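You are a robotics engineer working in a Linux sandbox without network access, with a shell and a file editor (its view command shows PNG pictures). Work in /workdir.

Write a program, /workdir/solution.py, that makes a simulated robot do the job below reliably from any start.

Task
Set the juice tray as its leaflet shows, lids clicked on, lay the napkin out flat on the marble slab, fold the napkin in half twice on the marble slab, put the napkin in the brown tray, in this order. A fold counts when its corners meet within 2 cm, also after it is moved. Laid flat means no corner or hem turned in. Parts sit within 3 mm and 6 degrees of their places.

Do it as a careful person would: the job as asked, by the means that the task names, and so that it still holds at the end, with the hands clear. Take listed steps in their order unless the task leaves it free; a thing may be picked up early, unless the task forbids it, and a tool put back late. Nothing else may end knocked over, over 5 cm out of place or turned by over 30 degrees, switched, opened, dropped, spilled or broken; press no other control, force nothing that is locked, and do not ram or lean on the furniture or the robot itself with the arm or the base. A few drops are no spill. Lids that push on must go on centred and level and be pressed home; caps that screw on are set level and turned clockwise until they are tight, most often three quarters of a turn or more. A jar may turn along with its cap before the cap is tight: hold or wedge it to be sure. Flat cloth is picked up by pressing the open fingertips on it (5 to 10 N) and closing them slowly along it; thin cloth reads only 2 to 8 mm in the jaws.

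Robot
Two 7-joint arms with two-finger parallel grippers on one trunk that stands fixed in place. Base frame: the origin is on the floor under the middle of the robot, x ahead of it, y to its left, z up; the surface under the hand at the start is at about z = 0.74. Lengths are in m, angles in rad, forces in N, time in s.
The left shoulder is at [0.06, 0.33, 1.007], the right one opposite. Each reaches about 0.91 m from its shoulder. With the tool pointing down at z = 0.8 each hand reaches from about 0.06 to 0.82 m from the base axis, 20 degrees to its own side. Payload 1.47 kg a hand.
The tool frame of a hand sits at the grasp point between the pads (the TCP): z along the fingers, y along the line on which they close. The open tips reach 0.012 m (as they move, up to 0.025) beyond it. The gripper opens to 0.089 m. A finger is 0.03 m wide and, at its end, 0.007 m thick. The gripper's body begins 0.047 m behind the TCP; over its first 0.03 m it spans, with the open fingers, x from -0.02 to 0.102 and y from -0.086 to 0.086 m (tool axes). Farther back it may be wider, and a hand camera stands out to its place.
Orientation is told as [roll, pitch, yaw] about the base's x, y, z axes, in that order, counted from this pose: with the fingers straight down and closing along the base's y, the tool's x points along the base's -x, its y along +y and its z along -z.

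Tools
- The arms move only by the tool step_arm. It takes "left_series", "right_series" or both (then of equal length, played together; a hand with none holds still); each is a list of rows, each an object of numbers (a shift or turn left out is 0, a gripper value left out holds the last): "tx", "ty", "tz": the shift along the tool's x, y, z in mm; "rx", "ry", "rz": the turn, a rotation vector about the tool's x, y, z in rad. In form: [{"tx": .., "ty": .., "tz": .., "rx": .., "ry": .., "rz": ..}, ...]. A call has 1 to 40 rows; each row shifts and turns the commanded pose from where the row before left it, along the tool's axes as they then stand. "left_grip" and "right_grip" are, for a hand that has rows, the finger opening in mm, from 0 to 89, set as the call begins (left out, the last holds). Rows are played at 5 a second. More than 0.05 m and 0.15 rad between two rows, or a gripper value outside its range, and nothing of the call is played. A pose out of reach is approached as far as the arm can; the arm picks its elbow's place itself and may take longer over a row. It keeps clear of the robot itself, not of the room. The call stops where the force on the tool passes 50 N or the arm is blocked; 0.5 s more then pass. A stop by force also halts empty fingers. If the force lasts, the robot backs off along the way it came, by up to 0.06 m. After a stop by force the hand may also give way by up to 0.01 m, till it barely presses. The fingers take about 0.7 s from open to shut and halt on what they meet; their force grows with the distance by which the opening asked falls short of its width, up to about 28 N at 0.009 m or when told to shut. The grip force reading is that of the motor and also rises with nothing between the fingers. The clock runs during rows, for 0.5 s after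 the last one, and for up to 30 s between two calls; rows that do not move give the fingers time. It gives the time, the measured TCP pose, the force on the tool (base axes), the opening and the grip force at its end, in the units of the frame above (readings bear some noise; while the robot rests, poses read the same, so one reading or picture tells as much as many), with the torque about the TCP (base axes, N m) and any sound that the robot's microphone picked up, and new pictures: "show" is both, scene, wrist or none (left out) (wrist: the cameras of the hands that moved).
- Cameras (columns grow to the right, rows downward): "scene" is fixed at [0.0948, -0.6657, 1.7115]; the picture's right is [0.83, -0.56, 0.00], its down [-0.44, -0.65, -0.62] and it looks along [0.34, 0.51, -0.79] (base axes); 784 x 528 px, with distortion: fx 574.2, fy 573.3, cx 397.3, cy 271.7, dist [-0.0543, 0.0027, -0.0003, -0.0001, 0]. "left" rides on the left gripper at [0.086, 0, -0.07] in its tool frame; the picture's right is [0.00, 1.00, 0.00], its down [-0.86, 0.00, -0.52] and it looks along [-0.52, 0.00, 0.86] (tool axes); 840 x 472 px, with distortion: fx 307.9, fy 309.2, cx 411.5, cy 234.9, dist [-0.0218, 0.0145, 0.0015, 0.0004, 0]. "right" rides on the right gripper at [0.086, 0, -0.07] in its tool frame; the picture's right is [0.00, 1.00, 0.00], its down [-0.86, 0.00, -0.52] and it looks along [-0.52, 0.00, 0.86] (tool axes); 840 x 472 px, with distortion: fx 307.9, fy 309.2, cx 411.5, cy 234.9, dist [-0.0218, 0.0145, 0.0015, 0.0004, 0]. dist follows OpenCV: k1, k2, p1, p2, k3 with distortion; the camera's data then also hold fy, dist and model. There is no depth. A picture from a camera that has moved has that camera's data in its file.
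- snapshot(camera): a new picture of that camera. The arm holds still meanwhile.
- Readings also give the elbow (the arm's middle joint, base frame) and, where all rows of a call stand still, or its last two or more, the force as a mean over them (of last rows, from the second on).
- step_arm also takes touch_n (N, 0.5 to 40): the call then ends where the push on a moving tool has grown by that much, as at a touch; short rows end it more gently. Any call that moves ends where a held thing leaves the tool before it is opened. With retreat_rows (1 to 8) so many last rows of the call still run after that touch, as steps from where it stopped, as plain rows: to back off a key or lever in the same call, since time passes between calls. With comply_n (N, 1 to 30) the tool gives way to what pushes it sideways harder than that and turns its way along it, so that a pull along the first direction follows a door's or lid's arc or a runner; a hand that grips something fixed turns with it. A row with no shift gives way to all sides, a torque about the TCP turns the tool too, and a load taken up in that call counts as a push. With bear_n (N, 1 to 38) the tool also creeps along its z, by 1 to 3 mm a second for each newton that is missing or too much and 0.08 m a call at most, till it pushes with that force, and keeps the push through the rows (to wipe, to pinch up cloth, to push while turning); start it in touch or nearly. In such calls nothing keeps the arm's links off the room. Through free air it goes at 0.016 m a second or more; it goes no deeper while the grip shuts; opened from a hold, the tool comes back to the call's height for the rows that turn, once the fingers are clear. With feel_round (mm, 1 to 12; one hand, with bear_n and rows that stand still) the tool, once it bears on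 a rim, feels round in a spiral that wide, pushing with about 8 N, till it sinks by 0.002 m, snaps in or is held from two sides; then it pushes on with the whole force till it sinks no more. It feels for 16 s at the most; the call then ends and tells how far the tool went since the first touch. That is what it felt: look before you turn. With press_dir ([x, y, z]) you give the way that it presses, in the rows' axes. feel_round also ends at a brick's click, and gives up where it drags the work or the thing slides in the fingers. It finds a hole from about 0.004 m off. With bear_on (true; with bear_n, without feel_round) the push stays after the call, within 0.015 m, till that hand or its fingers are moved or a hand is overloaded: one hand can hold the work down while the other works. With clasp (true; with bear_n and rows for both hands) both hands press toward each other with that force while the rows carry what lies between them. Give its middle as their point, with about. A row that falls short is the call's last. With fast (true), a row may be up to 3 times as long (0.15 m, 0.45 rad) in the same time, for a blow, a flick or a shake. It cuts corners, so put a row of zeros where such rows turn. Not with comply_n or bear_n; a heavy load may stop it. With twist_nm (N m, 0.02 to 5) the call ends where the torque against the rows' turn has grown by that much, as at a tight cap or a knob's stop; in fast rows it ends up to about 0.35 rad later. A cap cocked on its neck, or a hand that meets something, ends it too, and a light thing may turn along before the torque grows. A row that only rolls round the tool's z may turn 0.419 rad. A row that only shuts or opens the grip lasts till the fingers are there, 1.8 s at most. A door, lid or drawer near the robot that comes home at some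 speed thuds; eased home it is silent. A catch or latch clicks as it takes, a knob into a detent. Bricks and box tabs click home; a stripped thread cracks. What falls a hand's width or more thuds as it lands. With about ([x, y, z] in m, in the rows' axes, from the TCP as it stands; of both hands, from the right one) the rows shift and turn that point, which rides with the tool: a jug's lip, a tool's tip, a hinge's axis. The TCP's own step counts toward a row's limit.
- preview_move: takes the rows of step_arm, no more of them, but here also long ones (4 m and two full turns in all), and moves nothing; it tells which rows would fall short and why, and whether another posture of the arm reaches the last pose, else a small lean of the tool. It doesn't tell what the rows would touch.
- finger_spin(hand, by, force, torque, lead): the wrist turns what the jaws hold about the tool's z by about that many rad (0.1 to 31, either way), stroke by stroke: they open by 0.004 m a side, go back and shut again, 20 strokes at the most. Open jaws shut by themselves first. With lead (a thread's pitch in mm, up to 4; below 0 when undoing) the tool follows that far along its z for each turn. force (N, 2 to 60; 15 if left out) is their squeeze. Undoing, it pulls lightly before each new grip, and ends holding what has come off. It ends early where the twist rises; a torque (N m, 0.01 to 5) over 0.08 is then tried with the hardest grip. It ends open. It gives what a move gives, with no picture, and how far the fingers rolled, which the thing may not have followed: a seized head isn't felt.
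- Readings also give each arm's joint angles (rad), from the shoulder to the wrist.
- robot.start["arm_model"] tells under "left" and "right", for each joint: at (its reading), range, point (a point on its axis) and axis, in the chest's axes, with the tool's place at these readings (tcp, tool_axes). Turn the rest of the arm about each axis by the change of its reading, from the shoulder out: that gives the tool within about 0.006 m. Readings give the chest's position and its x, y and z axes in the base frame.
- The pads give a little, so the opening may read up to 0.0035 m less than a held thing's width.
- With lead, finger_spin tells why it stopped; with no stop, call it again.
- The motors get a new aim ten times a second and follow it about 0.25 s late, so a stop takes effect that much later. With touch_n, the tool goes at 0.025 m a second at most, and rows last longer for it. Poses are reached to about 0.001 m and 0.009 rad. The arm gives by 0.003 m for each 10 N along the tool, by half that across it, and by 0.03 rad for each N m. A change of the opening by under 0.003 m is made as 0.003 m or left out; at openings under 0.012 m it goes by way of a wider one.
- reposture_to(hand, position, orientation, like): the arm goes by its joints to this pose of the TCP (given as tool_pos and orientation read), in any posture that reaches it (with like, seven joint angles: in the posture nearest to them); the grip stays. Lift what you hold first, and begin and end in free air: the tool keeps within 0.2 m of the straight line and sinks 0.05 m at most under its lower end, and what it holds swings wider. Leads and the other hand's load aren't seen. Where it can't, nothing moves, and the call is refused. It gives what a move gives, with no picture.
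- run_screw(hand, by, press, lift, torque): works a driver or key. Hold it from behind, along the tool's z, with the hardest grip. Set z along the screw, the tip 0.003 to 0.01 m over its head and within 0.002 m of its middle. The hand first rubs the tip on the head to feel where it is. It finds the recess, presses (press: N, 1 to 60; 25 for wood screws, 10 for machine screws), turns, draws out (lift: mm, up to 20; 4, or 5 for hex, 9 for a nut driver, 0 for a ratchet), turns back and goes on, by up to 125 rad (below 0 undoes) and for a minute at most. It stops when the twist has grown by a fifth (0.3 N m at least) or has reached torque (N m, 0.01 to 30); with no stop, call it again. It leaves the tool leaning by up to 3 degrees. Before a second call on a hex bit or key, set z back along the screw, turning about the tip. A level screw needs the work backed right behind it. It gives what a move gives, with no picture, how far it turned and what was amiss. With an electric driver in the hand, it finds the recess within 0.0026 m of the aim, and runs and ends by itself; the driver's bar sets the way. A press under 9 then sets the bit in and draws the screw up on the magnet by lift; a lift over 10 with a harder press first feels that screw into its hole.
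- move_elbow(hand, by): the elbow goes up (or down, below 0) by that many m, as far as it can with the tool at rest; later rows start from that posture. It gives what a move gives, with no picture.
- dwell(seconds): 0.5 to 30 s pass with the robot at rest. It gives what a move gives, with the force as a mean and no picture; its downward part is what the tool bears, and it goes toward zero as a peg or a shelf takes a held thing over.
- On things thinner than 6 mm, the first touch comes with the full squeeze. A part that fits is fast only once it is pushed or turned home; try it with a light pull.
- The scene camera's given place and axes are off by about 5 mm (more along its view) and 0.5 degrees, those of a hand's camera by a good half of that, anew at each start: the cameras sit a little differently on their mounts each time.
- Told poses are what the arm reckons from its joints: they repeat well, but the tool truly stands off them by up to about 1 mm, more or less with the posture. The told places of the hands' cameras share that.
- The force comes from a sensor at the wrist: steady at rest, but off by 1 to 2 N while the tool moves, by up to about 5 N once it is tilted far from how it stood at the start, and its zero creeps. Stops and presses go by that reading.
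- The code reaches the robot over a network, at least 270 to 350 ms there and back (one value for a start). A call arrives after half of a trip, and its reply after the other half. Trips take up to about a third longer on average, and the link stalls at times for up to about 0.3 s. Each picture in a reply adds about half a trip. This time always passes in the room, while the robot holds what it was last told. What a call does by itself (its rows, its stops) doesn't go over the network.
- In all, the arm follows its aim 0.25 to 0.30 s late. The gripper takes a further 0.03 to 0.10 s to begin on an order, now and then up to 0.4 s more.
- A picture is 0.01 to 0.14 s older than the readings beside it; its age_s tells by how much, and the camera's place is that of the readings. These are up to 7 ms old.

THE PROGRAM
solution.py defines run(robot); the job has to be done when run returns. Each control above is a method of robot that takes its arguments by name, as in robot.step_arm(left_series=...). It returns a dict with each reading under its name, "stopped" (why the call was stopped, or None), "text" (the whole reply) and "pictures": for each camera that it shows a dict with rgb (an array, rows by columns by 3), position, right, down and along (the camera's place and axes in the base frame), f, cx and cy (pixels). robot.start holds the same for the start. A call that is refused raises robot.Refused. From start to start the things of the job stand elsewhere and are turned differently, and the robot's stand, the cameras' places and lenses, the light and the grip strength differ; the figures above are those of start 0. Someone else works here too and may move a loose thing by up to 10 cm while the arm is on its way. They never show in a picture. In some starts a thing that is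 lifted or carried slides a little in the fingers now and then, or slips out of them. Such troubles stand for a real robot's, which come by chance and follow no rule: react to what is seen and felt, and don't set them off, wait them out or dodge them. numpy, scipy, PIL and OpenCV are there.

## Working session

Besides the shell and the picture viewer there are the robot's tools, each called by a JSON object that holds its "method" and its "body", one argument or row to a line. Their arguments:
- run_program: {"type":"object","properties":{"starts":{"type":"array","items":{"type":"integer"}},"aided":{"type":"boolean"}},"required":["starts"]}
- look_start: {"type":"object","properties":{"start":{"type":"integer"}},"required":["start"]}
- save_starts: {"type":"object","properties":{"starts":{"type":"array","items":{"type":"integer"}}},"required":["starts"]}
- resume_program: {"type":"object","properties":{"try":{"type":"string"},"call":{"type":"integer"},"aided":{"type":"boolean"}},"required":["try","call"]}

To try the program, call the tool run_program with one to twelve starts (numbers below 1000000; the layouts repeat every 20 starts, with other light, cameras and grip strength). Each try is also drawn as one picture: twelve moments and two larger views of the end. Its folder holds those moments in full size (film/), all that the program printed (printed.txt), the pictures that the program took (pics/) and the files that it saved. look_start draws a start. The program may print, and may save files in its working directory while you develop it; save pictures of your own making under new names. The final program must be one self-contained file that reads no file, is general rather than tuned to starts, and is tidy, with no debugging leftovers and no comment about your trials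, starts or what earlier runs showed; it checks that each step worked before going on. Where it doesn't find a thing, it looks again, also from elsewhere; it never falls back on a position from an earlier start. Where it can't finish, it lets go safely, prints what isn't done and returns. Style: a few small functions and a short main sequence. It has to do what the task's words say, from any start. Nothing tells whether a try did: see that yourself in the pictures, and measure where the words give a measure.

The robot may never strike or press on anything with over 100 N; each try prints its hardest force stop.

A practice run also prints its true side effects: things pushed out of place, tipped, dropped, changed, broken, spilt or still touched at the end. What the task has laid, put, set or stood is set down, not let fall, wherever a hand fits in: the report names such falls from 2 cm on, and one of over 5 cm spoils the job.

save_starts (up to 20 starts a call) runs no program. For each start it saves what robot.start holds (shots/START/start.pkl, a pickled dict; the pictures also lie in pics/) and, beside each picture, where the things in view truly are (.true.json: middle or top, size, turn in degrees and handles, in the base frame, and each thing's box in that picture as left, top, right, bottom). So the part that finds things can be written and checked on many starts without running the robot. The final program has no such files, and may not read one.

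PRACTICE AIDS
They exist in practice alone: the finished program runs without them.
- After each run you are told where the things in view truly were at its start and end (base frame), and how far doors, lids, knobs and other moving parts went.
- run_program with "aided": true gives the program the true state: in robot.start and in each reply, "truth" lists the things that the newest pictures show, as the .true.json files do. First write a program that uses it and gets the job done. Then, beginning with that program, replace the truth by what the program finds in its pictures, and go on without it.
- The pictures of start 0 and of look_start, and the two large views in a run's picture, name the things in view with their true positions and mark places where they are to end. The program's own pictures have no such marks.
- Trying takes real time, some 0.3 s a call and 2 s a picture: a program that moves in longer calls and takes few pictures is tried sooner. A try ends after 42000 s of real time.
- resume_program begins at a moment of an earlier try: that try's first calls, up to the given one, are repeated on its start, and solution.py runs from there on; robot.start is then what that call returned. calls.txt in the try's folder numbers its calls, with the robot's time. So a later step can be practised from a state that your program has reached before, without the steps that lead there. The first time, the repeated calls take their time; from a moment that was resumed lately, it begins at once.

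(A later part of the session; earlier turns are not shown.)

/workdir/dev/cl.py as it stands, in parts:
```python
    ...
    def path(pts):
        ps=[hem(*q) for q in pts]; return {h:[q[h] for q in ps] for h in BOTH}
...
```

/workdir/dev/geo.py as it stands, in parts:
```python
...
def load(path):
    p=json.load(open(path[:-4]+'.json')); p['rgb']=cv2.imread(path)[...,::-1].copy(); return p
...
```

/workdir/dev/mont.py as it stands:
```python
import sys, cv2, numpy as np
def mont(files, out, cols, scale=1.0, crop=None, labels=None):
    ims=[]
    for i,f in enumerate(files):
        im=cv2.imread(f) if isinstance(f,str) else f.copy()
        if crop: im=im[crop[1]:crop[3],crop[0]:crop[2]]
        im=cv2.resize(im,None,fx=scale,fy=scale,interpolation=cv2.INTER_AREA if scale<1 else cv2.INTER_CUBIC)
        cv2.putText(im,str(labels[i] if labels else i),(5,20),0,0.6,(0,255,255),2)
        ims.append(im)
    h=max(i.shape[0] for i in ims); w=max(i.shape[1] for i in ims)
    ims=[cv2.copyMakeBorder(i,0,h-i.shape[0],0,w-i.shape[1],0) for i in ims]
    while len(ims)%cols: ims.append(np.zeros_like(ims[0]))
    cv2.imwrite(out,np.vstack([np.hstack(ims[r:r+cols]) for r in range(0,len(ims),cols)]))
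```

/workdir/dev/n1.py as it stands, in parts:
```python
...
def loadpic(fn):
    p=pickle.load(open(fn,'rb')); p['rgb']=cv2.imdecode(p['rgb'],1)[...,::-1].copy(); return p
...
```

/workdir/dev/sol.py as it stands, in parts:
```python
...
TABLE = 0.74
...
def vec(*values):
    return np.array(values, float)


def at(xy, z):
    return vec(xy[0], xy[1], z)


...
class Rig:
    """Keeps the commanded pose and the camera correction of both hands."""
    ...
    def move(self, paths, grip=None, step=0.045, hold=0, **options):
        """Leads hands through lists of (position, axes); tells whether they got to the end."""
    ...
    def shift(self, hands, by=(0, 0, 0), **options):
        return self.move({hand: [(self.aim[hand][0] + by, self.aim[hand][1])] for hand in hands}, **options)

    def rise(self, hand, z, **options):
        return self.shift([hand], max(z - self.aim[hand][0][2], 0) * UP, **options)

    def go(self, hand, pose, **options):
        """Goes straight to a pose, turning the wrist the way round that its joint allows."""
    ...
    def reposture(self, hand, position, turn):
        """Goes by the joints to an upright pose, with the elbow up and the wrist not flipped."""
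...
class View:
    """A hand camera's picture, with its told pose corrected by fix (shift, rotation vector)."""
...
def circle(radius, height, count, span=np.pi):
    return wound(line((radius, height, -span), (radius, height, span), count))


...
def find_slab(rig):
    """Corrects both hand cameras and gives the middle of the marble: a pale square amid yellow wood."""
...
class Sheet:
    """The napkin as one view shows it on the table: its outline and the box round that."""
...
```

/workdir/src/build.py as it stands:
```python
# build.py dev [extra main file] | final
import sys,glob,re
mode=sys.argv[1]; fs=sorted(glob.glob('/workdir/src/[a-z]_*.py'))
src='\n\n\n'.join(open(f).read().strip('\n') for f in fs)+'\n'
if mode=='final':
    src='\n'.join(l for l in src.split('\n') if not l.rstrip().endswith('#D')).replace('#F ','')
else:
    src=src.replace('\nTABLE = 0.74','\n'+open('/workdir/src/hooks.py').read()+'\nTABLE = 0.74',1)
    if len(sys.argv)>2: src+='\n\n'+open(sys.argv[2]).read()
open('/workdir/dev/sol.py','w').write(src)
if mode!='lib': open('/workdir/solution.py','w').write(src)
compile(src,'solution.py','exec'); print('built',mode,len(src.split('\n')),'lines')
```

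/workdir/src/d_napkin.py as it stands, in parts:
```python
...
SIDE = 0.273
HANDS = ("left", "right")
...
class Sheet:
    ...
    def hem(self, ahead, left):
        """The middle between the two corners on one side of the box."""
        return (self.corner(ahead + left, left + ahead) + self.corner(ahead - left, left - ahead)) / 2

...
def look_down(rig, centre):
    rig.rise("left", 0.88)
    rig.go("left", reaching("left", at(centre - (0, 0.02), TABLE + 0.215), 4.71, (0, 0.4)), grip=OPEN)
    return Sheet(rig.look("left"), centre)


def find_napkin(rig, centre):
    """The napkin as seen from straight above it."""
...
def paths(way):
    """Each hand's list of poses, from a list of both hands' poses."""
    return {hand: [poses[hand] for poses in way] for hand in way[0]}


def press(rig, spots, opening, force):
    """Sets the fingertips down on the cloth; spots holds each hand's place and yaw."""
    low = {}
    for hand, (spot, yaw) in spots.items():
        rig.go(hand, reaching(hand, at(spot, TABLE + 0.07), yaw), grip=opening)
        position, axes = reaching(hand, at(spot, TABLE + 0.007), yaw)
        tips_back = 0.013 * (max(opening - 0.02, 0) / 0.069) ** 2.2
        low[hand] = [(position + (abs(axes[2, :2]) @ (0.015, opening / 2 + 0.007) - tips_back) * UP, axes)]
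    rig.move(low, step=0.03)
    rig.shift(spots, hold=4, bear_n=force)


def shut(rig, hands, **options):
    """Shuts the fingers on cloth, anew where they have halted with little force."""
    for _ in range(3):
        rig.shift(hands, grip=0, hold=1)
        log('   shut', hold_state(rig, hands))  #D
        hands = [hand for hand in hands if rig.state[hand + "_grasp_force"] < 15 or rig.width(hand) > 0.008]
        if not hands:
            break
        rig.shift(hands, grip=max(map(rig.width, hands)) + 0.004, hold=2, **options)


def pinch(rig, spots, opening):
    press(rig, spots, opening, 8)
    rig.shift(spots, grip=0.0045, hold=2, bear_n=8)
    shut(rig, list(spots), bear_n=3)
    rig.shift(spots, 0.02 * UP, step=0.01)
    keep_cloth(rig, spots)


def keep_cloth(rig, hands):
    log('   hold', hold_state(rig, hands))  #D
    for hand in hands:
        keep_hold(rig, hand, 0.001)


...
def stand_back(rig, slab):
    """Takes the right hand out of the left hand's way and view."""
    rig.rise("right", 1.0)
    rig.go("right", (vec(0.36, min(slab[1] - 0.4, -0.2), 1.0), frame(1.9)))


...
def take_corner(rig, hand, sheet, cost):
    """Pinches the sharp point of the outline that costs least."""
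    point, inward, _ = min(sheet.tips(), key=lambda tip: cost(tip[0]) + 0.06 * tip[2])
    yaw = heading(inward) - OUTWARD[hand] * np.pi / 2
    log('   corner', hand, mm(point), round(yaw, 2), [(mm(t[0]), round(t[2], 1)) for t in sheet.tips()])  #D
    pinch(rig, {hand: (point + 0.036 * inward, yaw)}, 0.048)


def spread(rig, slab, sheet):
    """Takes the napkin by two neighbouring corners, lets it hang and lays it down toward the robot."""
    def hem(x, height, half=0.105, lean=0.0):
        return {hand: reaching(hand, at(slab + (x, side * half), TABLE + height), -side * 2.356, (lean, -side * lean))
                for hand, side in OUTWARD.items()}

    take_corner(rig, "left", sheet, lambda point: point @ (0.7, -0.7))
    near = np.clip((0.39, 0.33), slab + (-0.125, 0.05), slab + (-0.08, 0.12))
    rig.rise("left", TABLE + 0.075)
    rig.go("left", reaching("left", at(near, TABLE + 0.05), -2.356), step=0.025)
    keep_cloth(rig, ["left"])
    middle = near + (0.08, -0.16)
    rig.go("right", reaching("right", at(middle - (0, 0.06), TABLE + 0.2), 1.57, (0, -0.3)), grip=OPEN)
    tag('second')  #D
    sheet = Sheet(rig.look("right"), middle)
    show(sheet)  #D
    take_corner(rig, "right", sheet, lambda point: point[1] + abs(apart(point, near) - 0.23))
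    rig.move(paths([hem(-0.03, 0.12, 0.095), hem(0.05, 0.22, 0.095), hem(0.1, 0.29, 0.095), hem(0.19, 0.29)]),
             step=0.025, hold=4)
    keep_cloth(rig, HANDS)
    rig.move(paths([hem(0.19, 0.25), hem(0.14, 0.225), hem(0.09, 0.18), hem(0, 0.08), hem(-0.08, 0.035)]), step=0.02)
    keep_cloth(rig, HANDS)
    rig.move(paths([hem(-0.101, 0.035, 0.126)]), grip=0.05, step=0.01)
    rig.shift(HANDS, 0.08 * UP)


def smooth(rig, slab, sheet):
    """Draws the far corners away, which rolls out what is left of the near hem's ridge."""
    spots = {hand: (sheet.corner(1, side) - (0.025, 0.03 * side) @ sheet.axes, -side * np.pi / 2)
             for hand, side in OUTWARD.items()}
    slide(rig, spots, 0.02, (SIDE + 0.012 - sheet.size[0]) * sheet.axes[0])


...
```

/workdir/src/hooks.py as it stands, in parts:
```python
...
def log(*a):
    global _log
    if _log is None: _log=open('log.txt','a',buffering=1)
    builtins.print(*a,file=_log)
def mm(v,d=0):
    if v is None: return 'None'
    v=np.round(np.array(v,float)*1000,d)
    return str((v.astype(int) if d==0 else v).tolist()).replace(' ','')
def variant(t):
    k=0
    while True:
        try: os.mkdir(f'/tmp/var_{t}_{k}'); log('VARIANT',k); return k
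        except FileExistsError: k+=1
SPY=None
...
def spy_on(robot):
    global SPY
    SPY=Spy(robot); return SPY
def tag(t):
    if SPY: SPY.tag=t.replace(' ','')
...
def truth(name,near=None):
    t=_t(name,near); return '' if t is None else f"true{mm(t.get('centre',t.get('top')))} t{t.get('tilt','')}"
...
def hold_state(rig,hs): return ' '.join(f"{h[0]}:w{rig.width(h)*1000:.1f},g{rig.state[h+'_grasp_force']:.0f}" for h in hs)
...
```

```bash
cd /workdir; for s in 1 7 8 10 11 12 ; do echo == $s; grep -v "mount\|slab\|^ *File\|^ *[~^]\|SLAB" runs/042_start$s/log.txt | cut -c1-210 | head -n 14; done
```

```text
== 1
  [37] SHEET p12 flat mid [716,273] size [216,208] ang 0.51 area 0.341 | open 0.36 top 64 [[777,391,6],[805,328,7],[748,169,1],[601,333,1]]
   corner left [604,329] -2.44 [('[746,171]', 0.0), ('[803,328]', 0.0), ('[755,392]', 0.0), ('[727,398]', 0.5), ('[604,329]', 0.1)]
   shut l:w2.3,g28
   hold l:w2.3,g28
   hold l:w2.3,g28
  [47] SHEET p13 second mid [491,314] size [264,283] ang 0.41 area 0.738 | open 0.73 top 64 [[578,412,11],[663,279,1],[435,134,1],[378,343,35]]
   corner right [439,137] 2.91 [('[439,137]', 0.0), ('[602,244]', 0.4), ('[572,455]', 0.0), ('[404,431]', 0.2), ('[385,417]', 0.2), ('[344,368]', 0.3)]
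   shut r:w1.3,g28
   hold r:w1.3,g28
[54] t=114  |l [618,372,1055] F[-0.4, 0.0, 0.2] w2.3 g28 |r [613,163,1052] F[-1.1, -0.4, -0.1] w0.0 g23 stopped in row 18 (right hand): the held thing left the tool; the commanded pose is now the measured one  
   hold l:w2.3,g28 r:w0.0,g23
    keep_cloth(rig, HANDS)
    keep_hold(rig, hand, 0.001)
    raise Slipped
== 7
  [37] SHEET p12 flat mid [526,168] size [224,212] ang 0.4 area 0.378 | open 0.41 top 50 [[593,254,17],[625,206,1],[556,66,7],[391,229,1]]
   corner left [392,226] -2.13 [('[554,66]', 0.0), ('[623,207]', 0.1), ('[612,250]', 0.4), ('[571,278]', 0.1), ('[539,287]', 0.1), ('[392,226]', 0.1)]
   shut l:w2.1,g25
   hold l:w2.1,g25
   hold l:w2.1,g25
  [47] SHEET p13 second mid [396,267] size [288,293] ang 0.38 area 0.787 | open 0.77 top 62 [[494,368,1],[561,185,1],[315,75,1],[274,304,34]]
   corner right [318,79] 2.75 [('[318,79]', 0.0), ('[510,166]', 0.0), ('[517,347]', 0.1), ('[517,349]', 0.1), ('[517,350]', 0.1), ('[517,351]', 0.1), ('[517,352]', 0.1), ('[517,353]', 0.1), ('[492,367]', 0.4), 
   shut r:w0.0,g20
   hold r:w0.0,g20
(rig, {hand: (point + 0.036 * inward, yaw)}, 0.048)
    keep_cloth(rig, spots)
    keep_hold(rig, hand, 0.001)
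    raise Slipped
<run_path>.Slipped
== 8
  [37] SHEET p12 flat mid [632,319] size [209,225] ang -0.36 area 0.376 | open 0.41 top 50 [[705,415,11],[761,356,1],[705,202,1],[531,348,1]]
   corner left [530,344] -2.21 [('[700,203]', 0.0), ('[757,355]', 0.2), ('[673,423]', 0.6), ('[672,423]', 0.6), ('[671,423]', 0.6), ('[627,413]', 0.0), ('[530,344]', 0.1)]
   shut l:w2.0,g28
   hold l:w2.0,g28
   hold l:w2.0,g28
  [47] SHEET p13 second mid [491,334] size [267,294] ang 0.48 area 0.732 | open 0.72 top 69 [[561,460,1],[665,312,1],[449,146,1],[376,353,23]]
   corner right [452,147] 2.99 [('[452,147]', 0.0), ('[598,261]', 0.6), ('[624,348]', 0.6), ('[575,457]', 0.1), ('[404,454]', 0.4), ('[340,374]', 0.7)]
   shut r:w0.0,g22
   hold r:w0.0,g23
(rig, {hand: (point + 0.036 * inward, yaw)}, 0.048)
    keep_cloth(rig, spots)
    keep_hold(rig, hand, 0.001)
    raise Slipped
<run_path>.Slipped
== 10
  [37] SHEET p12 flat mid [691,231] size [237,193] ang 0.47 area 0.376 | open 0.4 top 60 [[825,267,1],[819,181,2],[633,101,29],[680,334,1]]
   corner left [679,333] -3.13 [('[631,92]', 0.1), ('[815,186]', 0.1), ('[827,220]', 0.4), ('[798,275]', 0.1), ('[769,288]', 0.1), ('[744,279]', 0.6), ('[679,333]', 0.0)]
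   shut l:w2.1,g28
   hold l:w2.1,g28
   hold l:w2.1,g28
  [47] SHEET p13 second mid [483,290] size [284,270] ang 0.61 area 0.722 | open 0.65 top 69 [[594,351,19],[654,268,1],[442,98,1],[384,308,35]]
   corner right [444,100] 2.95 [('[444,100]', 0.0), ('[626,296]', 0.4), ('[600,370]', 0.1), ('[425,412]', 0.1), ('[389,386]', 0.4), ('[354,347]', 0.2)]
   shut r:w1.2,g28
   hold r:w1.2,g28
[54] t=112  |l [689,282,1055] F[0.4, -0.2, -0.2] w2.1 g28 |r [682,68,1052] F[-0.7, 0.5, 0.1] w0.0 g22 stopped in row 19 (right hand): the held thing left the tool; the commanded pose is now the measured one  W4
   hold l:w2.1,g28 r:w0.0,g22
    keep_cloth(rig, HANDS)
    keep_hold(rig, hand, 0.001)
    raise Slipped
== 11
  [37] SHEET p12 flat mid [615,228] size [216,190] ang 0.44 area 0.34 | open 0.38 top 61 [[735,262,2],[711,163,1],[564,111,44],[581,319,1]]
   corner left [522,271] -2.17 [('[559,96]', 0.1), ('[710,167]', 0.1), ('[688,291]', 0.2), ('[580,315]', 0.0), ('[522,271]', 0.2)]
   shut l:w3.3,g2
   shut l:w2.1,g25
   hold l:w2.1,g26
   hold l:w2.1,g26
  [49] SHEET p13 second mid [470,298] size [284,222] ang 0.23 area 0.562 | open 0.57 top 75 [[604,368,1],[620,241,1],[357,156,1],[382,360,7]]
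   corner right [360,159] 2.6 [('[360,159]', 0.0), ('[605,286]', 0.5), ('[607,313]', 0.3), ('[587,357]', 0.1), ('[575,361]', 0.5), ('[449,352]', 0.9), ('[444,356]', 0.6), ('[412,396]', 0.2), ('[340,327]', 0.1)]
   shut r:w0.0,g23
   hold r:w0.0,g23
(rig, {hand: (point + 0.036 * inward, yaw)}, 0.048)
    keep_cloth(rig, spots)
    keep_hold(rig, hand, 0.001)
    raise Slipped
== 12
  [37] SHEET p12 flat mid [611,246] size [218,203] ang 0.6 area 0.36 | open 0.39 top 69 [[727,285,2],[708,188,1],[585,112,23],[561,339,1]]
   corner left [562,336] -2.89 [('[582,104]', 0.2), ('[674,224]', 0.6), ('[704,189]', 0.5), ('[731,239]', 0.6), ('[689,312]', 0.4), ('[562,336]', 0.1)]
   shut l:w1.9,g27
   hold l:w1.9,g28
   hold l:w1.9,g26
  [47] SHEET p13 second mid [497,311] size [284,278] ang 0.46 area 0.761 | open 0.74 top 61 [[593,415,1],[670,248,1],[427,125,1],[378,338,33]]
   corner right [433,125] 2.8 [('[433,125]', 0.1), ('[621,222]', 0.2), ('[607,408]', 0.4), ('[541,391]', 1.4), ('[399,417]', 0.2), ('[349,366]', 0.2)]
   shut r:w0.0,g22
   hold r:w0.0,g21
(rig, {hand: (point + 0.036 * inward, yaw)}, 0.048)
    keep_cloth(rig, spots)
    keep_hold(rig, hand, 0.001)
    raise Slipped
<run_path>.Slipped
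```

```bash
cd /workdir; for s in 7 12 3; do echo == $s; sed -n '38,53p' runs/042_start$s/calls.log | cut -c1-150 | grep -v pic; done; grep "^\[" runs/023_start8/log.txt | sed -n 1,20p | cut -c1-250; for s in 3 4 5 14; do echo == $s; grep -v "mount\|slab\|^ *File\|^ *[~^]\|SLAB\|hold" runs/042_start$s/log.txt | cut -c1-170 | head -n 22; done
```

```text
== 7
[38] t=76  |l [423,208,835] F[0.0, -0.3, 0.2] w47.7 g0   W143
[39] t=77  |l [422,208,770] F[0.4, -0.4, 0.0] w47.7 g0   W147
[40] t=79 bear_n=8 |l [424,207,765] F[-0.9, -0.4, 8.2] w48.3 g2   W157
[41] t=82 bear_n=8 |l [424,207,766] F[-0.4, 0.6, 7.5] w2.7 g2   W174
[42] t=83  |l [424,206,766] F[-0.3, -0.4, 5.9] w2.1 g25   W186
[43] t=84  |l [422,207,784] F[0.4, -0.3, -0.1] w2.1 g25   W198
[44] t=86  |l [422,207,814] F[0.1, -0.3, -0.4] w2.1 g25   W207
[45] t=88  |l [283,296,814] F[0.0, -0.2, -0.5] w2.1 g25   W226
[46] t=91  |r [362,83,964] F[-0.2, -0.3, -0.2] w88.8 g0   W245
[48] t=94  |r [330,112,835] F[-0.6, -0.3, 0.1] w48.3 g0   W275
[49] t=96  |r [332,112,770] F[-0.3, 0.1, 0.1] w48.3 g0   W287
[50] t=98 bear_n=8 |r [333,114,765] F[-1.0, -0.1, 7.8] w48.1 g2   W306
[51] t=101 bear_n=8 |r [333,114,767] F[-1.3, -0.1, 9.4] w3.6 g1   W327
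[52] t=102  |r [333,114,767] F[-0.7, 0.9, 8.0] w0.0 g20   W341
[53] t=104  |r [332,112,782] F[-0.3, 0.0, 0.0] w0.0 g20   W353
== 12
[38] t=76  |l [571,300,835] F[-0.2, 0.0, 0.1] w47.7 g0   W147
[39] t=77  |l [571,301,770] F[0.1, 0.1, -0.2] w47.7 g0   W150
[40] t=79 bear_n=8 |l [572,300,765] F[-0.2, -0.6, 8.2] w48.4 g1   W160
[41] t=82 bear_n=8 |l [573,302,767] F[-0.5, 0.8, 7.8] w3.7 g1   W176
[42] t=83  |l [573,302,767] F[0.0, 1.3, 7.9] w1.9 g27   W187
[43] t=85  |l [571,302,781] F[0.2, 0.1, -0.2] w1.9 g28   W200
[44] t=86  |l [571,301,816] F[0.2, 0.1, 0.0] w1.9 g27   W211
[45] t=88  |l [384,329,815] F[0.2, 0.1, -0.3] w1.9 g26   W231
[46] t=91  |r [464,116,964] F[-0.1, -0.2, 0.1] w88.7 g0   W250
[48] t=95  |r [445,159,835] F[0.0, 0.5, -0.4] w47.7 g0   W279
[49] t=97  |r [444,159,770] F[0.2, 0.6, 0.0] w47.7 g0   W292
[50] t=98 bear_n=8 |r [445,160,763] F[-1.4, -0.5, 8.4] w48.4 g2   W309
[51] t=101 bear_n=8 |r [446,160,765] F[-0.4, -0.8, 7.8] w3.1 g1   W330
[52] t=102  |r [446,160,765] F[-0.1, -0.6, 7.3] w0.0 g22   W343
[53] t=104  |r [444,159,779] F[0.2, 0.0, -0.1] w0.0 g21   W355
== 3
[38] t=76  |l [576,261,834] F[0.1, 0.0, 0.1] w48.0 g0   W150
[39] t=78  |l [576,260,770] F[-0.1, -0.1, 0.1] w48.0 g0   W154
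[40] t=80 bear_n=8 |l [577,260,765] F[-1.6, 0.3, 7.9] w48.4 g2   W166
[41] t=82 bear_n=8 |l [578,261,766] F[-0.4, 0.9, 8.6] w4.4 g1   W183
[42] t=84  |l [578,261,766] F[-0.3, 0.8, 8.3] w2.0 g25   W195
[43] t=85  |l [576,261,782] F[0.2, 0.1, 0.1] w2.0 g25   W207
[44] t=86  |l [576,261,814] F[-0.3, 0.3, -0.5] w2.0 g25   W215
[45] t=90  |l [334,330,815] F[-0.3, -0.3, 0.2] w2.0 g25   W242
[46] t=92  |r [415,117,964] F[0.3, 0.7, 0.3] w88.8 g0   W265
[48] t=96  |r [367,154,835] F[0.0, -0.2, -0.2] w48.0 g0   W293
[49] t=98  |r [367,153,771] F[0.1, 0.1, -0.2] w48.0 g0   W305
[50] t=99 bear_n=8 |r [368,155,765] F[-0.7, -1.7, 8.5] w48.8 g2   W321
[51] t=103 bear_n=8 |r [368,156,767] F[-0.1, 0.9, 7.6] w4.8 g0   W352
[52] t=104  |r [368,156,767] F[-0.1, 0.4, 6.9] w1.6 g25   W368
[53] t=106  |r [366,154,782] F[-0.1, -0.1, -0.2] w1.2 g25   W383
[6] pinch 0.048 8 l:w47.6,g2,z764,F8.5 t7.4 | l:w4.0,g0,z766,F8.3 t10.6 | l:w2.0,g28,z766,F8.0 t12.2 | l:w2.0,g28,z781,F0.2 t13.5
[15] pinch 0.048 8 r:w48.0,g1,z765,F7.8 t32.2 | r:w4.8,g0,z767,F8.1 t35.3 | r:w2.0,g28,z767,F8.1 t36.8 | r:w2.0,g28,z780,F-0.2 t38.1
== 3
  [37] SHEET p12 flat mid [635,232] size [202,228] ang -0.61 area 0.357 | open 0.39 top 46 [[720,298,28],[772,245,2],[665,106,36],[551,286,9]]
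   corner left [549,285] -2.3 [('[586,127]', 0.4), ('[663,96]', 0.4), ('[666,177]', 1.3), ('[650,162]', 0.7), ('[765,257]', 0.8), ('[748,281]', 0.4), ('[672,339]', 0.4), 
   shut l:w2.0,g25
  [47] SHEET p13 second mid [434,298] size [277,283] ang 0.34 area 0.795 | open 0.77 top 62 [[530,364,13],[603,213,2],[349,120,1],[327,339,35]]
   corner right [352,121] 2.7 [('[352,121]', 0.0), ('[545,195]', 0.2), ('[555,369]', 0.6), ('[555,370]', 0.6), ('[555,371]', 0.6), ('[533,413]', 0.0), ('[395,403]', 0.5),
   shut r:w1.6,g25
  [62] SHEET p14 flat mid [414,240] size [273,272] ang -0.08 area 0.956 | open 0.98 top 10 [[563,365,1],[541,95,1],[268,120,1],[299,378,1]]
  [73] SHEET p15 flat mid [424,239] size [275,272] ang -0.08 area 0.962 | open 0.98 top 10 [[574,363,1],[552,94,1],[278,118,1],[306,377,1]]
  [84] SHEET p16 flat mid [433,239] size [275,272] ang -0.08 area 0.957 | open 0.98 top 10 [[584,363,1],[562,94,1],[287,117,1],[316,376,1]]
   corner left [319,376] -2.46 [('[288,122]', 0.0), ('[540,98]', 0.2), ('[579,360]', 0.0), ('[319,376]', 0.3)]
   shut l:w2.0,g25
  [94] SHEET p17 second mid [405,273] size [283,299] ang -0.03 area 0.982 | open 0.88 top 73 [[549,395,1],[541,121,1],[267,136,1],[326,335,33]]
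   corner right [271,136] 2.27 [('[271,136]', 0.0), ('[538,120]', 0.0), ('[547,385]', 0.0), ('[339,410]', 0.4), ('[267,351]', 0.4)]
   shut r:w1.6,g24
Traceback (most recent call last):
<run_path>.Trouble: the napkin does not lie flat

== 4
  [37] SHEET p12 flat mid [591,238] size [207,175] ang 0.6 area 0.301 | open 0.34 top 56 [[690,269,18],[707,205,1],[580,111,16],[558,313,21]]
   corner left [556,315] -3.58 [('[486,234]', 0.6), ('[516,188]', 0.4), ('[568,116]', 0.4), ('[639,224]', 0.4), ('[704,209]', 0.0), ('[682,283]', 0.7), ('[625,314]', 0.4)
   shut l:w2.4,g28
  [47] SHEET p13 second mid [476,340] size [225,245] ang 0.77 area 0.521 | open 0.46 top 94 [[522,435,18],[602,381,1],[506,192,6],[392,338,80]]
   corner right [482,176] 3.22 [('[354,365]', 0.4), ('[482,176]', 0.1), ('[596,378]', 0.1), ('[520,456]', 0.2), ('[408,445]', 0.6), ('[381,419]', 0.4), ('[381,418]', 0.4)
[49] t=100  |r [479,212,770] F[0.1, -0.1, 0.2] w48.4 g0 FLIP[-1.9, -1.1, 2.5, 1.1, 0.6, 1.1, 0.6]   W335
[50] t=102 bear_n=8 |r [480,213,766] F[-0.5, -0.6, 8.4] w48.8 g2 FLIP[-1.9, -1.1, 2.5, 1.1, 0.6, 1.1, 0.6]   W360
[51] t=105 bear_n=8 |r [481,214,767] F[0.2, -0.8, 7.6] w4.0 g2 FLIP[-1.9, -1.1, 2.5, 1.1, 0.6, 1.1, 0.6]   W386
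[52] t=106  |r [480,214,767] F[0.2, 0.1, 7.2] w2.0 g28 FLIP[-1.9, -1.1, 2.5, 1.1, 0.6, 1.1, 0.6]   W400
   shut r:w2.0,g28
  [62] SHEET p14 flat mid [445,271] size [235,247] ang 0.19 area 0.661 | open 0.68 top 26 [[532,310,2],[583,178,1],[383,143,2],[367,379,3]]
   corner left [353,377] -2.48 [('[354,135]', 0.1), ('[581,182]', 0.1), ('[533,373]', 0.1), ('[353,377]', 0.3)]
   shut l:w3.2,g10
   shut l:w2.7,g28
  [74] SHEET p15 second mid [413,306] size [269,298] ang 0.13 area 0.746 | open 0.66 top 73 [[507,324,2],[569,185,1],[297,153,4],[388,337,42]]
   corner right [564,188] 4.14 [('[297,158]', 0.0), ('[564,188]', 0.1), ('[408,455]', 0.0), ('[381,415]', 0.3), ('[381,414]', 0.3), ('[348,385]', 0.0), ('[308,338]', 0.2)
[75] t=160  |r [532,205,834] F[0.2, 0.1, 0.0] w48.4 g0 FLIP[-2.0, -1.0, 2.6, 1.1, 0.5, 1.1, -0.4]   W783
[76] t=162  |r [533,206,772] F[0.4, 0.3, 0.1] w48.4 g0 FLIP[-2.0, -1.1, 2.6, 1.0, 0.5, 1.0, -0.4]   W798
[77] t=164 bear_n=8 |r [534,208,766] F[-1.3, -0.6, 7.8] w48.8 g1 FLIP[-2.0, -1.1, 2.6, 1.0, 0.5, 1.0, -0.4]   W817
[78] t=166 bear_n=8 |r [534,208,768] F[0.1, -0.6, 8.5] w4.0 g1 FLIP[-2.0, -1.1, 2.6, 1.0, 0.5, 1.0, -0.4]   W847
[79] t=168  |r [534,208,768] F[1.0, -0.3, 7.2] w2.0 g28 FLIP[-2.0, -1.1, 2.6, 1.0, 0.5, 1.0, -0.4]   W866
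   shut r:w2.0,g28
== 5
  [37] SHEET p12 flat mid [638,298] size [204,226] ang -0.61 area 0.365 | open 0.39 top 66 [[735,372,1],[776,311,1],[656,164,36],[558,367,1]]
   corner left [560,364] -2.53 [('[656,149]', 0.0), ('[679,253]', 0.6), ('[773,313]', 0.1), ('[764,347]', 0.3), ('[703,386]', 0.2), ('[560,364]', 0.1)]
   shut l:w2.0,g27
  [47] SHEET p13 second mid [465,336] size [259,288] ang -0.79 area 0.69 | open 0.63 top 68 [[590,399,3],[642,342,1],[452,143,1],[374,352,27]]
   corner right [450,147] 3.05 [('[450,147]', 0.0), ('[618,384]', 0.1), ('[596,408]', 0.1), ('[506,398]', 1.2), ('[409,453]', 0.0), ('[332,371]', 0.1)]
   shut r:w1.5,g28
  [62] SHEET p14 flat mid [466,305] size [267,272] ang 0.03 area 0.895 | open 0.91 top 20 [[598,447,1],[603,180,1],[335,173,4],[387,417,1]]
[69] t=143  |r [588,209,955] F[-0.8, -0.3, -0.8] w19.6 g0  {'right hand out of reach, approached as far as the arm can': 'row 4 (row 4: the arm is stretched; short by 0.0
  [73] SHEET p15 flat mid [479,307] size [275,274] ang 0.03 area 0.935 | open 0.94 top 22 [[616,447,1],[619,179,1],[347,170,2],[394,422,1]]
[80] t=165  |r [597,213,969] F[-0.5, -0.4, 0.1] w19.6 g0  {'right hand out of reach, approached as far as the arm can': 'row 4 (row 4: the arm is stretched; short by 0.03
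  [84] SHEET p16 flat mid [488,307] size [275,274] ang 0.03 area 0.942 | open 0.95 top 26 [[625,448,1],[628,180,1],[356,170,2],[390,431,1]]
   corner left [399,440] -2.59 [('[357,173]', 0.1), ('[626,188]', 0.3), ('[621,444]', 0.0), ('[399,440]', 0.5)]
   shut l:w2.0,g28
  [94] SHEET p17 second mid [439,303] size [273,280] ang 0.37 area 0.858 | open 0.8 top 73 [[517,474,3],[617,219,1],[362,127,2],[352,319,22]]
   corner right [358,139] 2.51 [('[318,328]', 0.6), ('[358,139]', 0.5), ('[605,221]', 0.3), ('[518,456]', 0.4), ('[440,454]', 0.5), ('[424,442]', 0.3), ('[342,395]', 0.8)
   shut r:w1.5,g28
Traceback (most recent call last):
<run_path>.Trouble: the napkin does not lie flat

== 14
  [37] SHEET p12 flat mid [591,265] size [231,204] ang 0.35 area 0.368 | open 0.41 top 48 [[648,351,39],[697,286,1],[615,174,26],[469,331,1]]
   corner left [469,327] -2.29 [('[615,166]', 0.1), ('[596,213]', 0.3), ('[643,290]', 0.5), ('[693,290]', 0.0), ('[687,330]', 0.6), ('[673,334]', 0.2), ('[642,362]', 0.4)
   shut l:w2.0,g28
  [47] SHEET p13 second mid [385,316] size [283,262] ang 0.55 area 0.745 | open 0.71 top 72 [[475,429,1],[558,277,1],[330,131,1],[278,340,34]]
   corner right [334,132] 2.93 [('[334,132]', 0.0), ('[501,241]', 0.5), ('[525,329]', 0.6), ('[525,330]', 0.6), ('[485,421]', 0.2), ('[319,427]', 0.2), ('[288,409]', 0.4)
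   shut r:w3.2,g4
   shut r:w2.0,g25
  [64] SHEET p14 flat mid [360,280] size [273,273] ang 0.14 area 0.931 | open 0.95 top 17 [[479,437,1],[511,168,1],[246,132,1],[223,380,1]]
  [75] SHEET p15 flat mid [368,281] size [275,273] ang 0.14 area 0.956 | open 0.97 top 11 [[489,438,1],[522,170,1],[254,134,1],[224,387,3]]
[82] t=178  |r [499,200,974] F[-0.2, -0.3, -0.4] w20.4 g0  {'right hand out of reach, approached as far as the arm can': 'row 5 (row 5: the arm is stretched; short by 0.0
  [86] SHEET p16 flat mid [378,283] size [276,273] ang 0.14 area 0.96 | open 0.98 top 8 [[498,440,1],[531,172,1],[263,134,1],[233,391,5]]
   corner left [232,389] -2.18 [('[265,136]', 0.3), ('[525,177]', 0.2), ('[495,435]', 0.1), ('[232,389]', 0.1)]
   shut l:w2.0,g28
  [96] SHEET p17 second mid [347,303] size [271,279] ang 0.19 area 0.855 | open 0.81 top 72 [[453,465,1],[503,198,1],[240,145,1],[276,342,35]]
   corner right [244,147] 2.56 [('[244,147]', 0.2), ('[502,198]', 0.0), ('[453,439]', 0.2), ('[313,439]', 0.1), ('[312,438]', 0.1), ('[287,408]', 0.5), ('[253,385]', 0.3)
   shut r:w1.6,g28
Traceback (most recent call last):
<run_path>.Trouble: the napkin does not lie flat
```

```bash
cd /workdir/dev; cat > nv.py <<'EOF'
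# nv.py 'run:picglob,...' cols [scale] -> top views of the napkin
from n1 import *
ims=[];ls=[]
for spec in sys.argv[1].split(','):
    r,g=spec.split(':')
    for d in sorted(glob.glob('/workdir/runs/'+r+('' if 'start' in r else '*')),key=lambda d:int(d.split('start')[1])):
      for gg in g.split('+'):
        for fn in sorted(glob.glob(d+'/*'+gg+'*.pkl')):
            p=loadpic(fn); v=View(p,np.zeros(6)); s=Sheet(v,v.origin[:2]); s=Sheet(v,s.middle); h=int(sys.argv[4]) if len(sys.argv)>4 else 175
            im=np.clip(s.top-8,0,255).astype(np.uint8)[...,::-1].copy()
            for t in p['truth'] or []:
                if t['name']=='napkin':
                    for c in t['own_corners']: cv2.circle(im,tuple(((np.array(c[:2])-s.points[0,0,:2])*1000)[::-1].astype(int).tolist()),2,(0,0,255),-1)
            ims.append(im[360-h:360+h,360-h:360+h][::-1,::-1].copy()); ls.append(d.split('start')[1]+' '+fn.split('/')[-1][2:-4])
mont(ims,'m1.png',int(sys.argv[2]),float(sys.argv[3]) if len(sys.argv)>3 else 1.0,labels=ls)
EOF
python nv.py 042_start3:_flat,042_start5:_flat,042_start14:_flat 4 0.9
```

```text
(no output)
```

View /workdir/dev/m1.png

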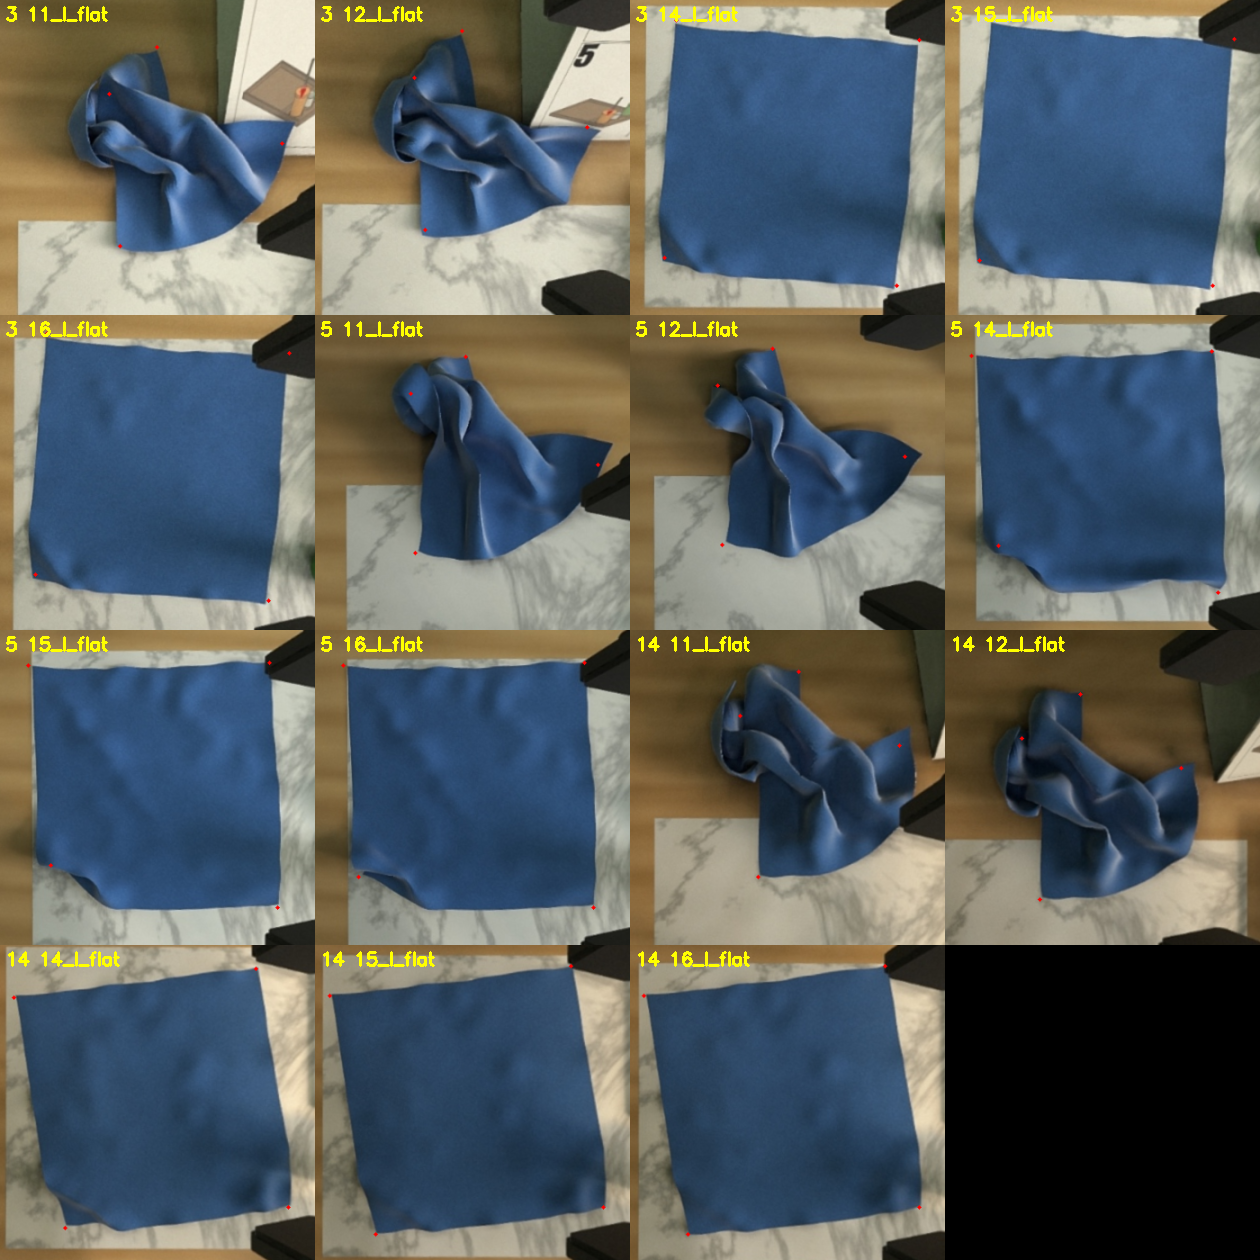

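```bash
cd /workdir; python - <<'EOF'
p='src/d_napkin.py'; s=open(p).read()
s=s.replace('''at(centre - (0, 0.02), TABLE + 0.215), 4.71, (0, 0.4))''','''at(centre - (0, 0.05), TABLE + 0.215), 4.71, (0, 0.45))''')
s=s.replace('''    rig.rise("right", 1.0)
    rig.go("right", (vec(0.36''','''    rig.rise("right", 0.86)
    rig.go("right", (vec(0.36''')
s=s.replace('''pinch(rig, {hand: (point + 0.036 * inward, yaw)}, 0.048)''','''pinch(rig, {hand: (point + V['c'] * inward, yaw)}, V['w'])''')
s=s.replace('''    rig.move(paths([hem(0.19, 0.25), hem(0.14, 0.225), hem(0.09, 0.18), hem(0, 0.08), hem(-0.08, 0.035)]), step=0.02)
    keep_cloth(rig, HANDS)
    rig.move(paths([hem(-0.101, 0.035, 0.126)]), grip=0.05, step=0.01)
''','''    rig.move(paths([hem(0.19, 0.25), hem(0.14, 0.225), hem(0.09, 0.18), hem(0, 0.08), hem(-0.085, V['h'])]), step=0.02)
    keep_cloth(rig, HANDS)
    if V['r']==1:
        rig.move(paths([hem(-0.075, 0.015, V['half'] - 0.01)]), step=0.01)
        rig.move(paths([hem(-0.065, 0.02, V['half'] - 0.015)]), grip=0.04, step=0.005)
    else:
        rig.shift(HANDS, grip=0.04, hold=3)
''')
s=s.replace("def hem(x, height, half=0.105, lean=0.0):","def hem(x, height, half=V['half'], lean=0.0):")
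s=s.replace("hem(-0.03, 0.12, 0.095), hem(0.05, 0.22, 0.095), hem(0.1, 0.29, 0.095), hem(0.19, 0.29)","hem(-0.03, 0.12), hem(0.05, 0.22), hem(0.1, 0.28), hem(0.19, 0.28)")
s=s.replace("(SIDE + 0.012 - sheet.size[0]) * sheet.axes[0])","0.03 * sheet.axes[0] - 0.015 * sheet.axes[1])")
s=s.replace('''        log('   shut', hold_state(rig, hands))  #D
''','')
s=s.replace('''    rig.shift(spots, hold=4, bear_n=force)
''','''    rig.shift(spots, hold=4, bear_n=force)
    if force > 5: log('   press', [np.round(rig.state[h + '_moment'] @ rig.aim[h][1], 2) for h in spots])  #D
''')
open(p,'w').write(s)
EOF
cat >> src/hooks.py <<'EOF'
V={}
def cached(rig):
    t=SPY.truth; st=[x for x in SPY.truth.get('marble slab',[])]
    import glob
    key=tuple(np.round(SPY.start['pictures']['left']['f'],3).ravel()); fn=f'/workdir/dev/cache/{key[0]}.pk'
    if os.path.exists(fn): slab,rig.fix=pickle.load(open(fn,'rb'))
    else: slab=find_slab(rig); pickle.dump((slab,rig.fix),open(fn,'wb'))
    log('SLAB',mm(slab)); return slab
EOF
mkdir -p dev/cache; python - <<'EOF'
import pickle,glob,shutil,numpy as np
for d in glob.glob('/workdir/runs/042_*'):
    p=pickle.load(open(sorted(glob.glob(d+'/p001*'))[0],'rb')); shutil.copy(d+'/state.pk',f"/workdir/dev/cache/{np.round(p['f'],3)}.pk")
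EOF
ls dev/cache | head -3
cat > dev/x_cl.py <<'EOF'
def run(robot):
    robot = spy_on(robot); rig = Rig(robot); k=variant('a43')
    V.update(w=0.06,c=[0.04,0.05][k%2],r=[0,1,0][k%3],h=[0.035,0.035,0.055][k%3],half=[0.098,0.09][k%2]); log(V)
    try:
        slab=cached(rig)
        rig.reposture("left", at(slab, 1.0), 4.4); stand_back(rig,slab)
        tag('heap'); spread(rig,slab,find_napkin(rig,slab+(0.2,0.05)))
        for i in range(3):
            stand_back(rig,slab); tag('flat'); sheet=find_napkin(rig,slab)
            if i<2: smooth(rig,slab,sheet)
    except Exception: log(traceback.format_exc()[-100:])
EOF
python src/build.py dev dev/x_cl.py
```

```text
307.9.pk
built dev 990 lines
```

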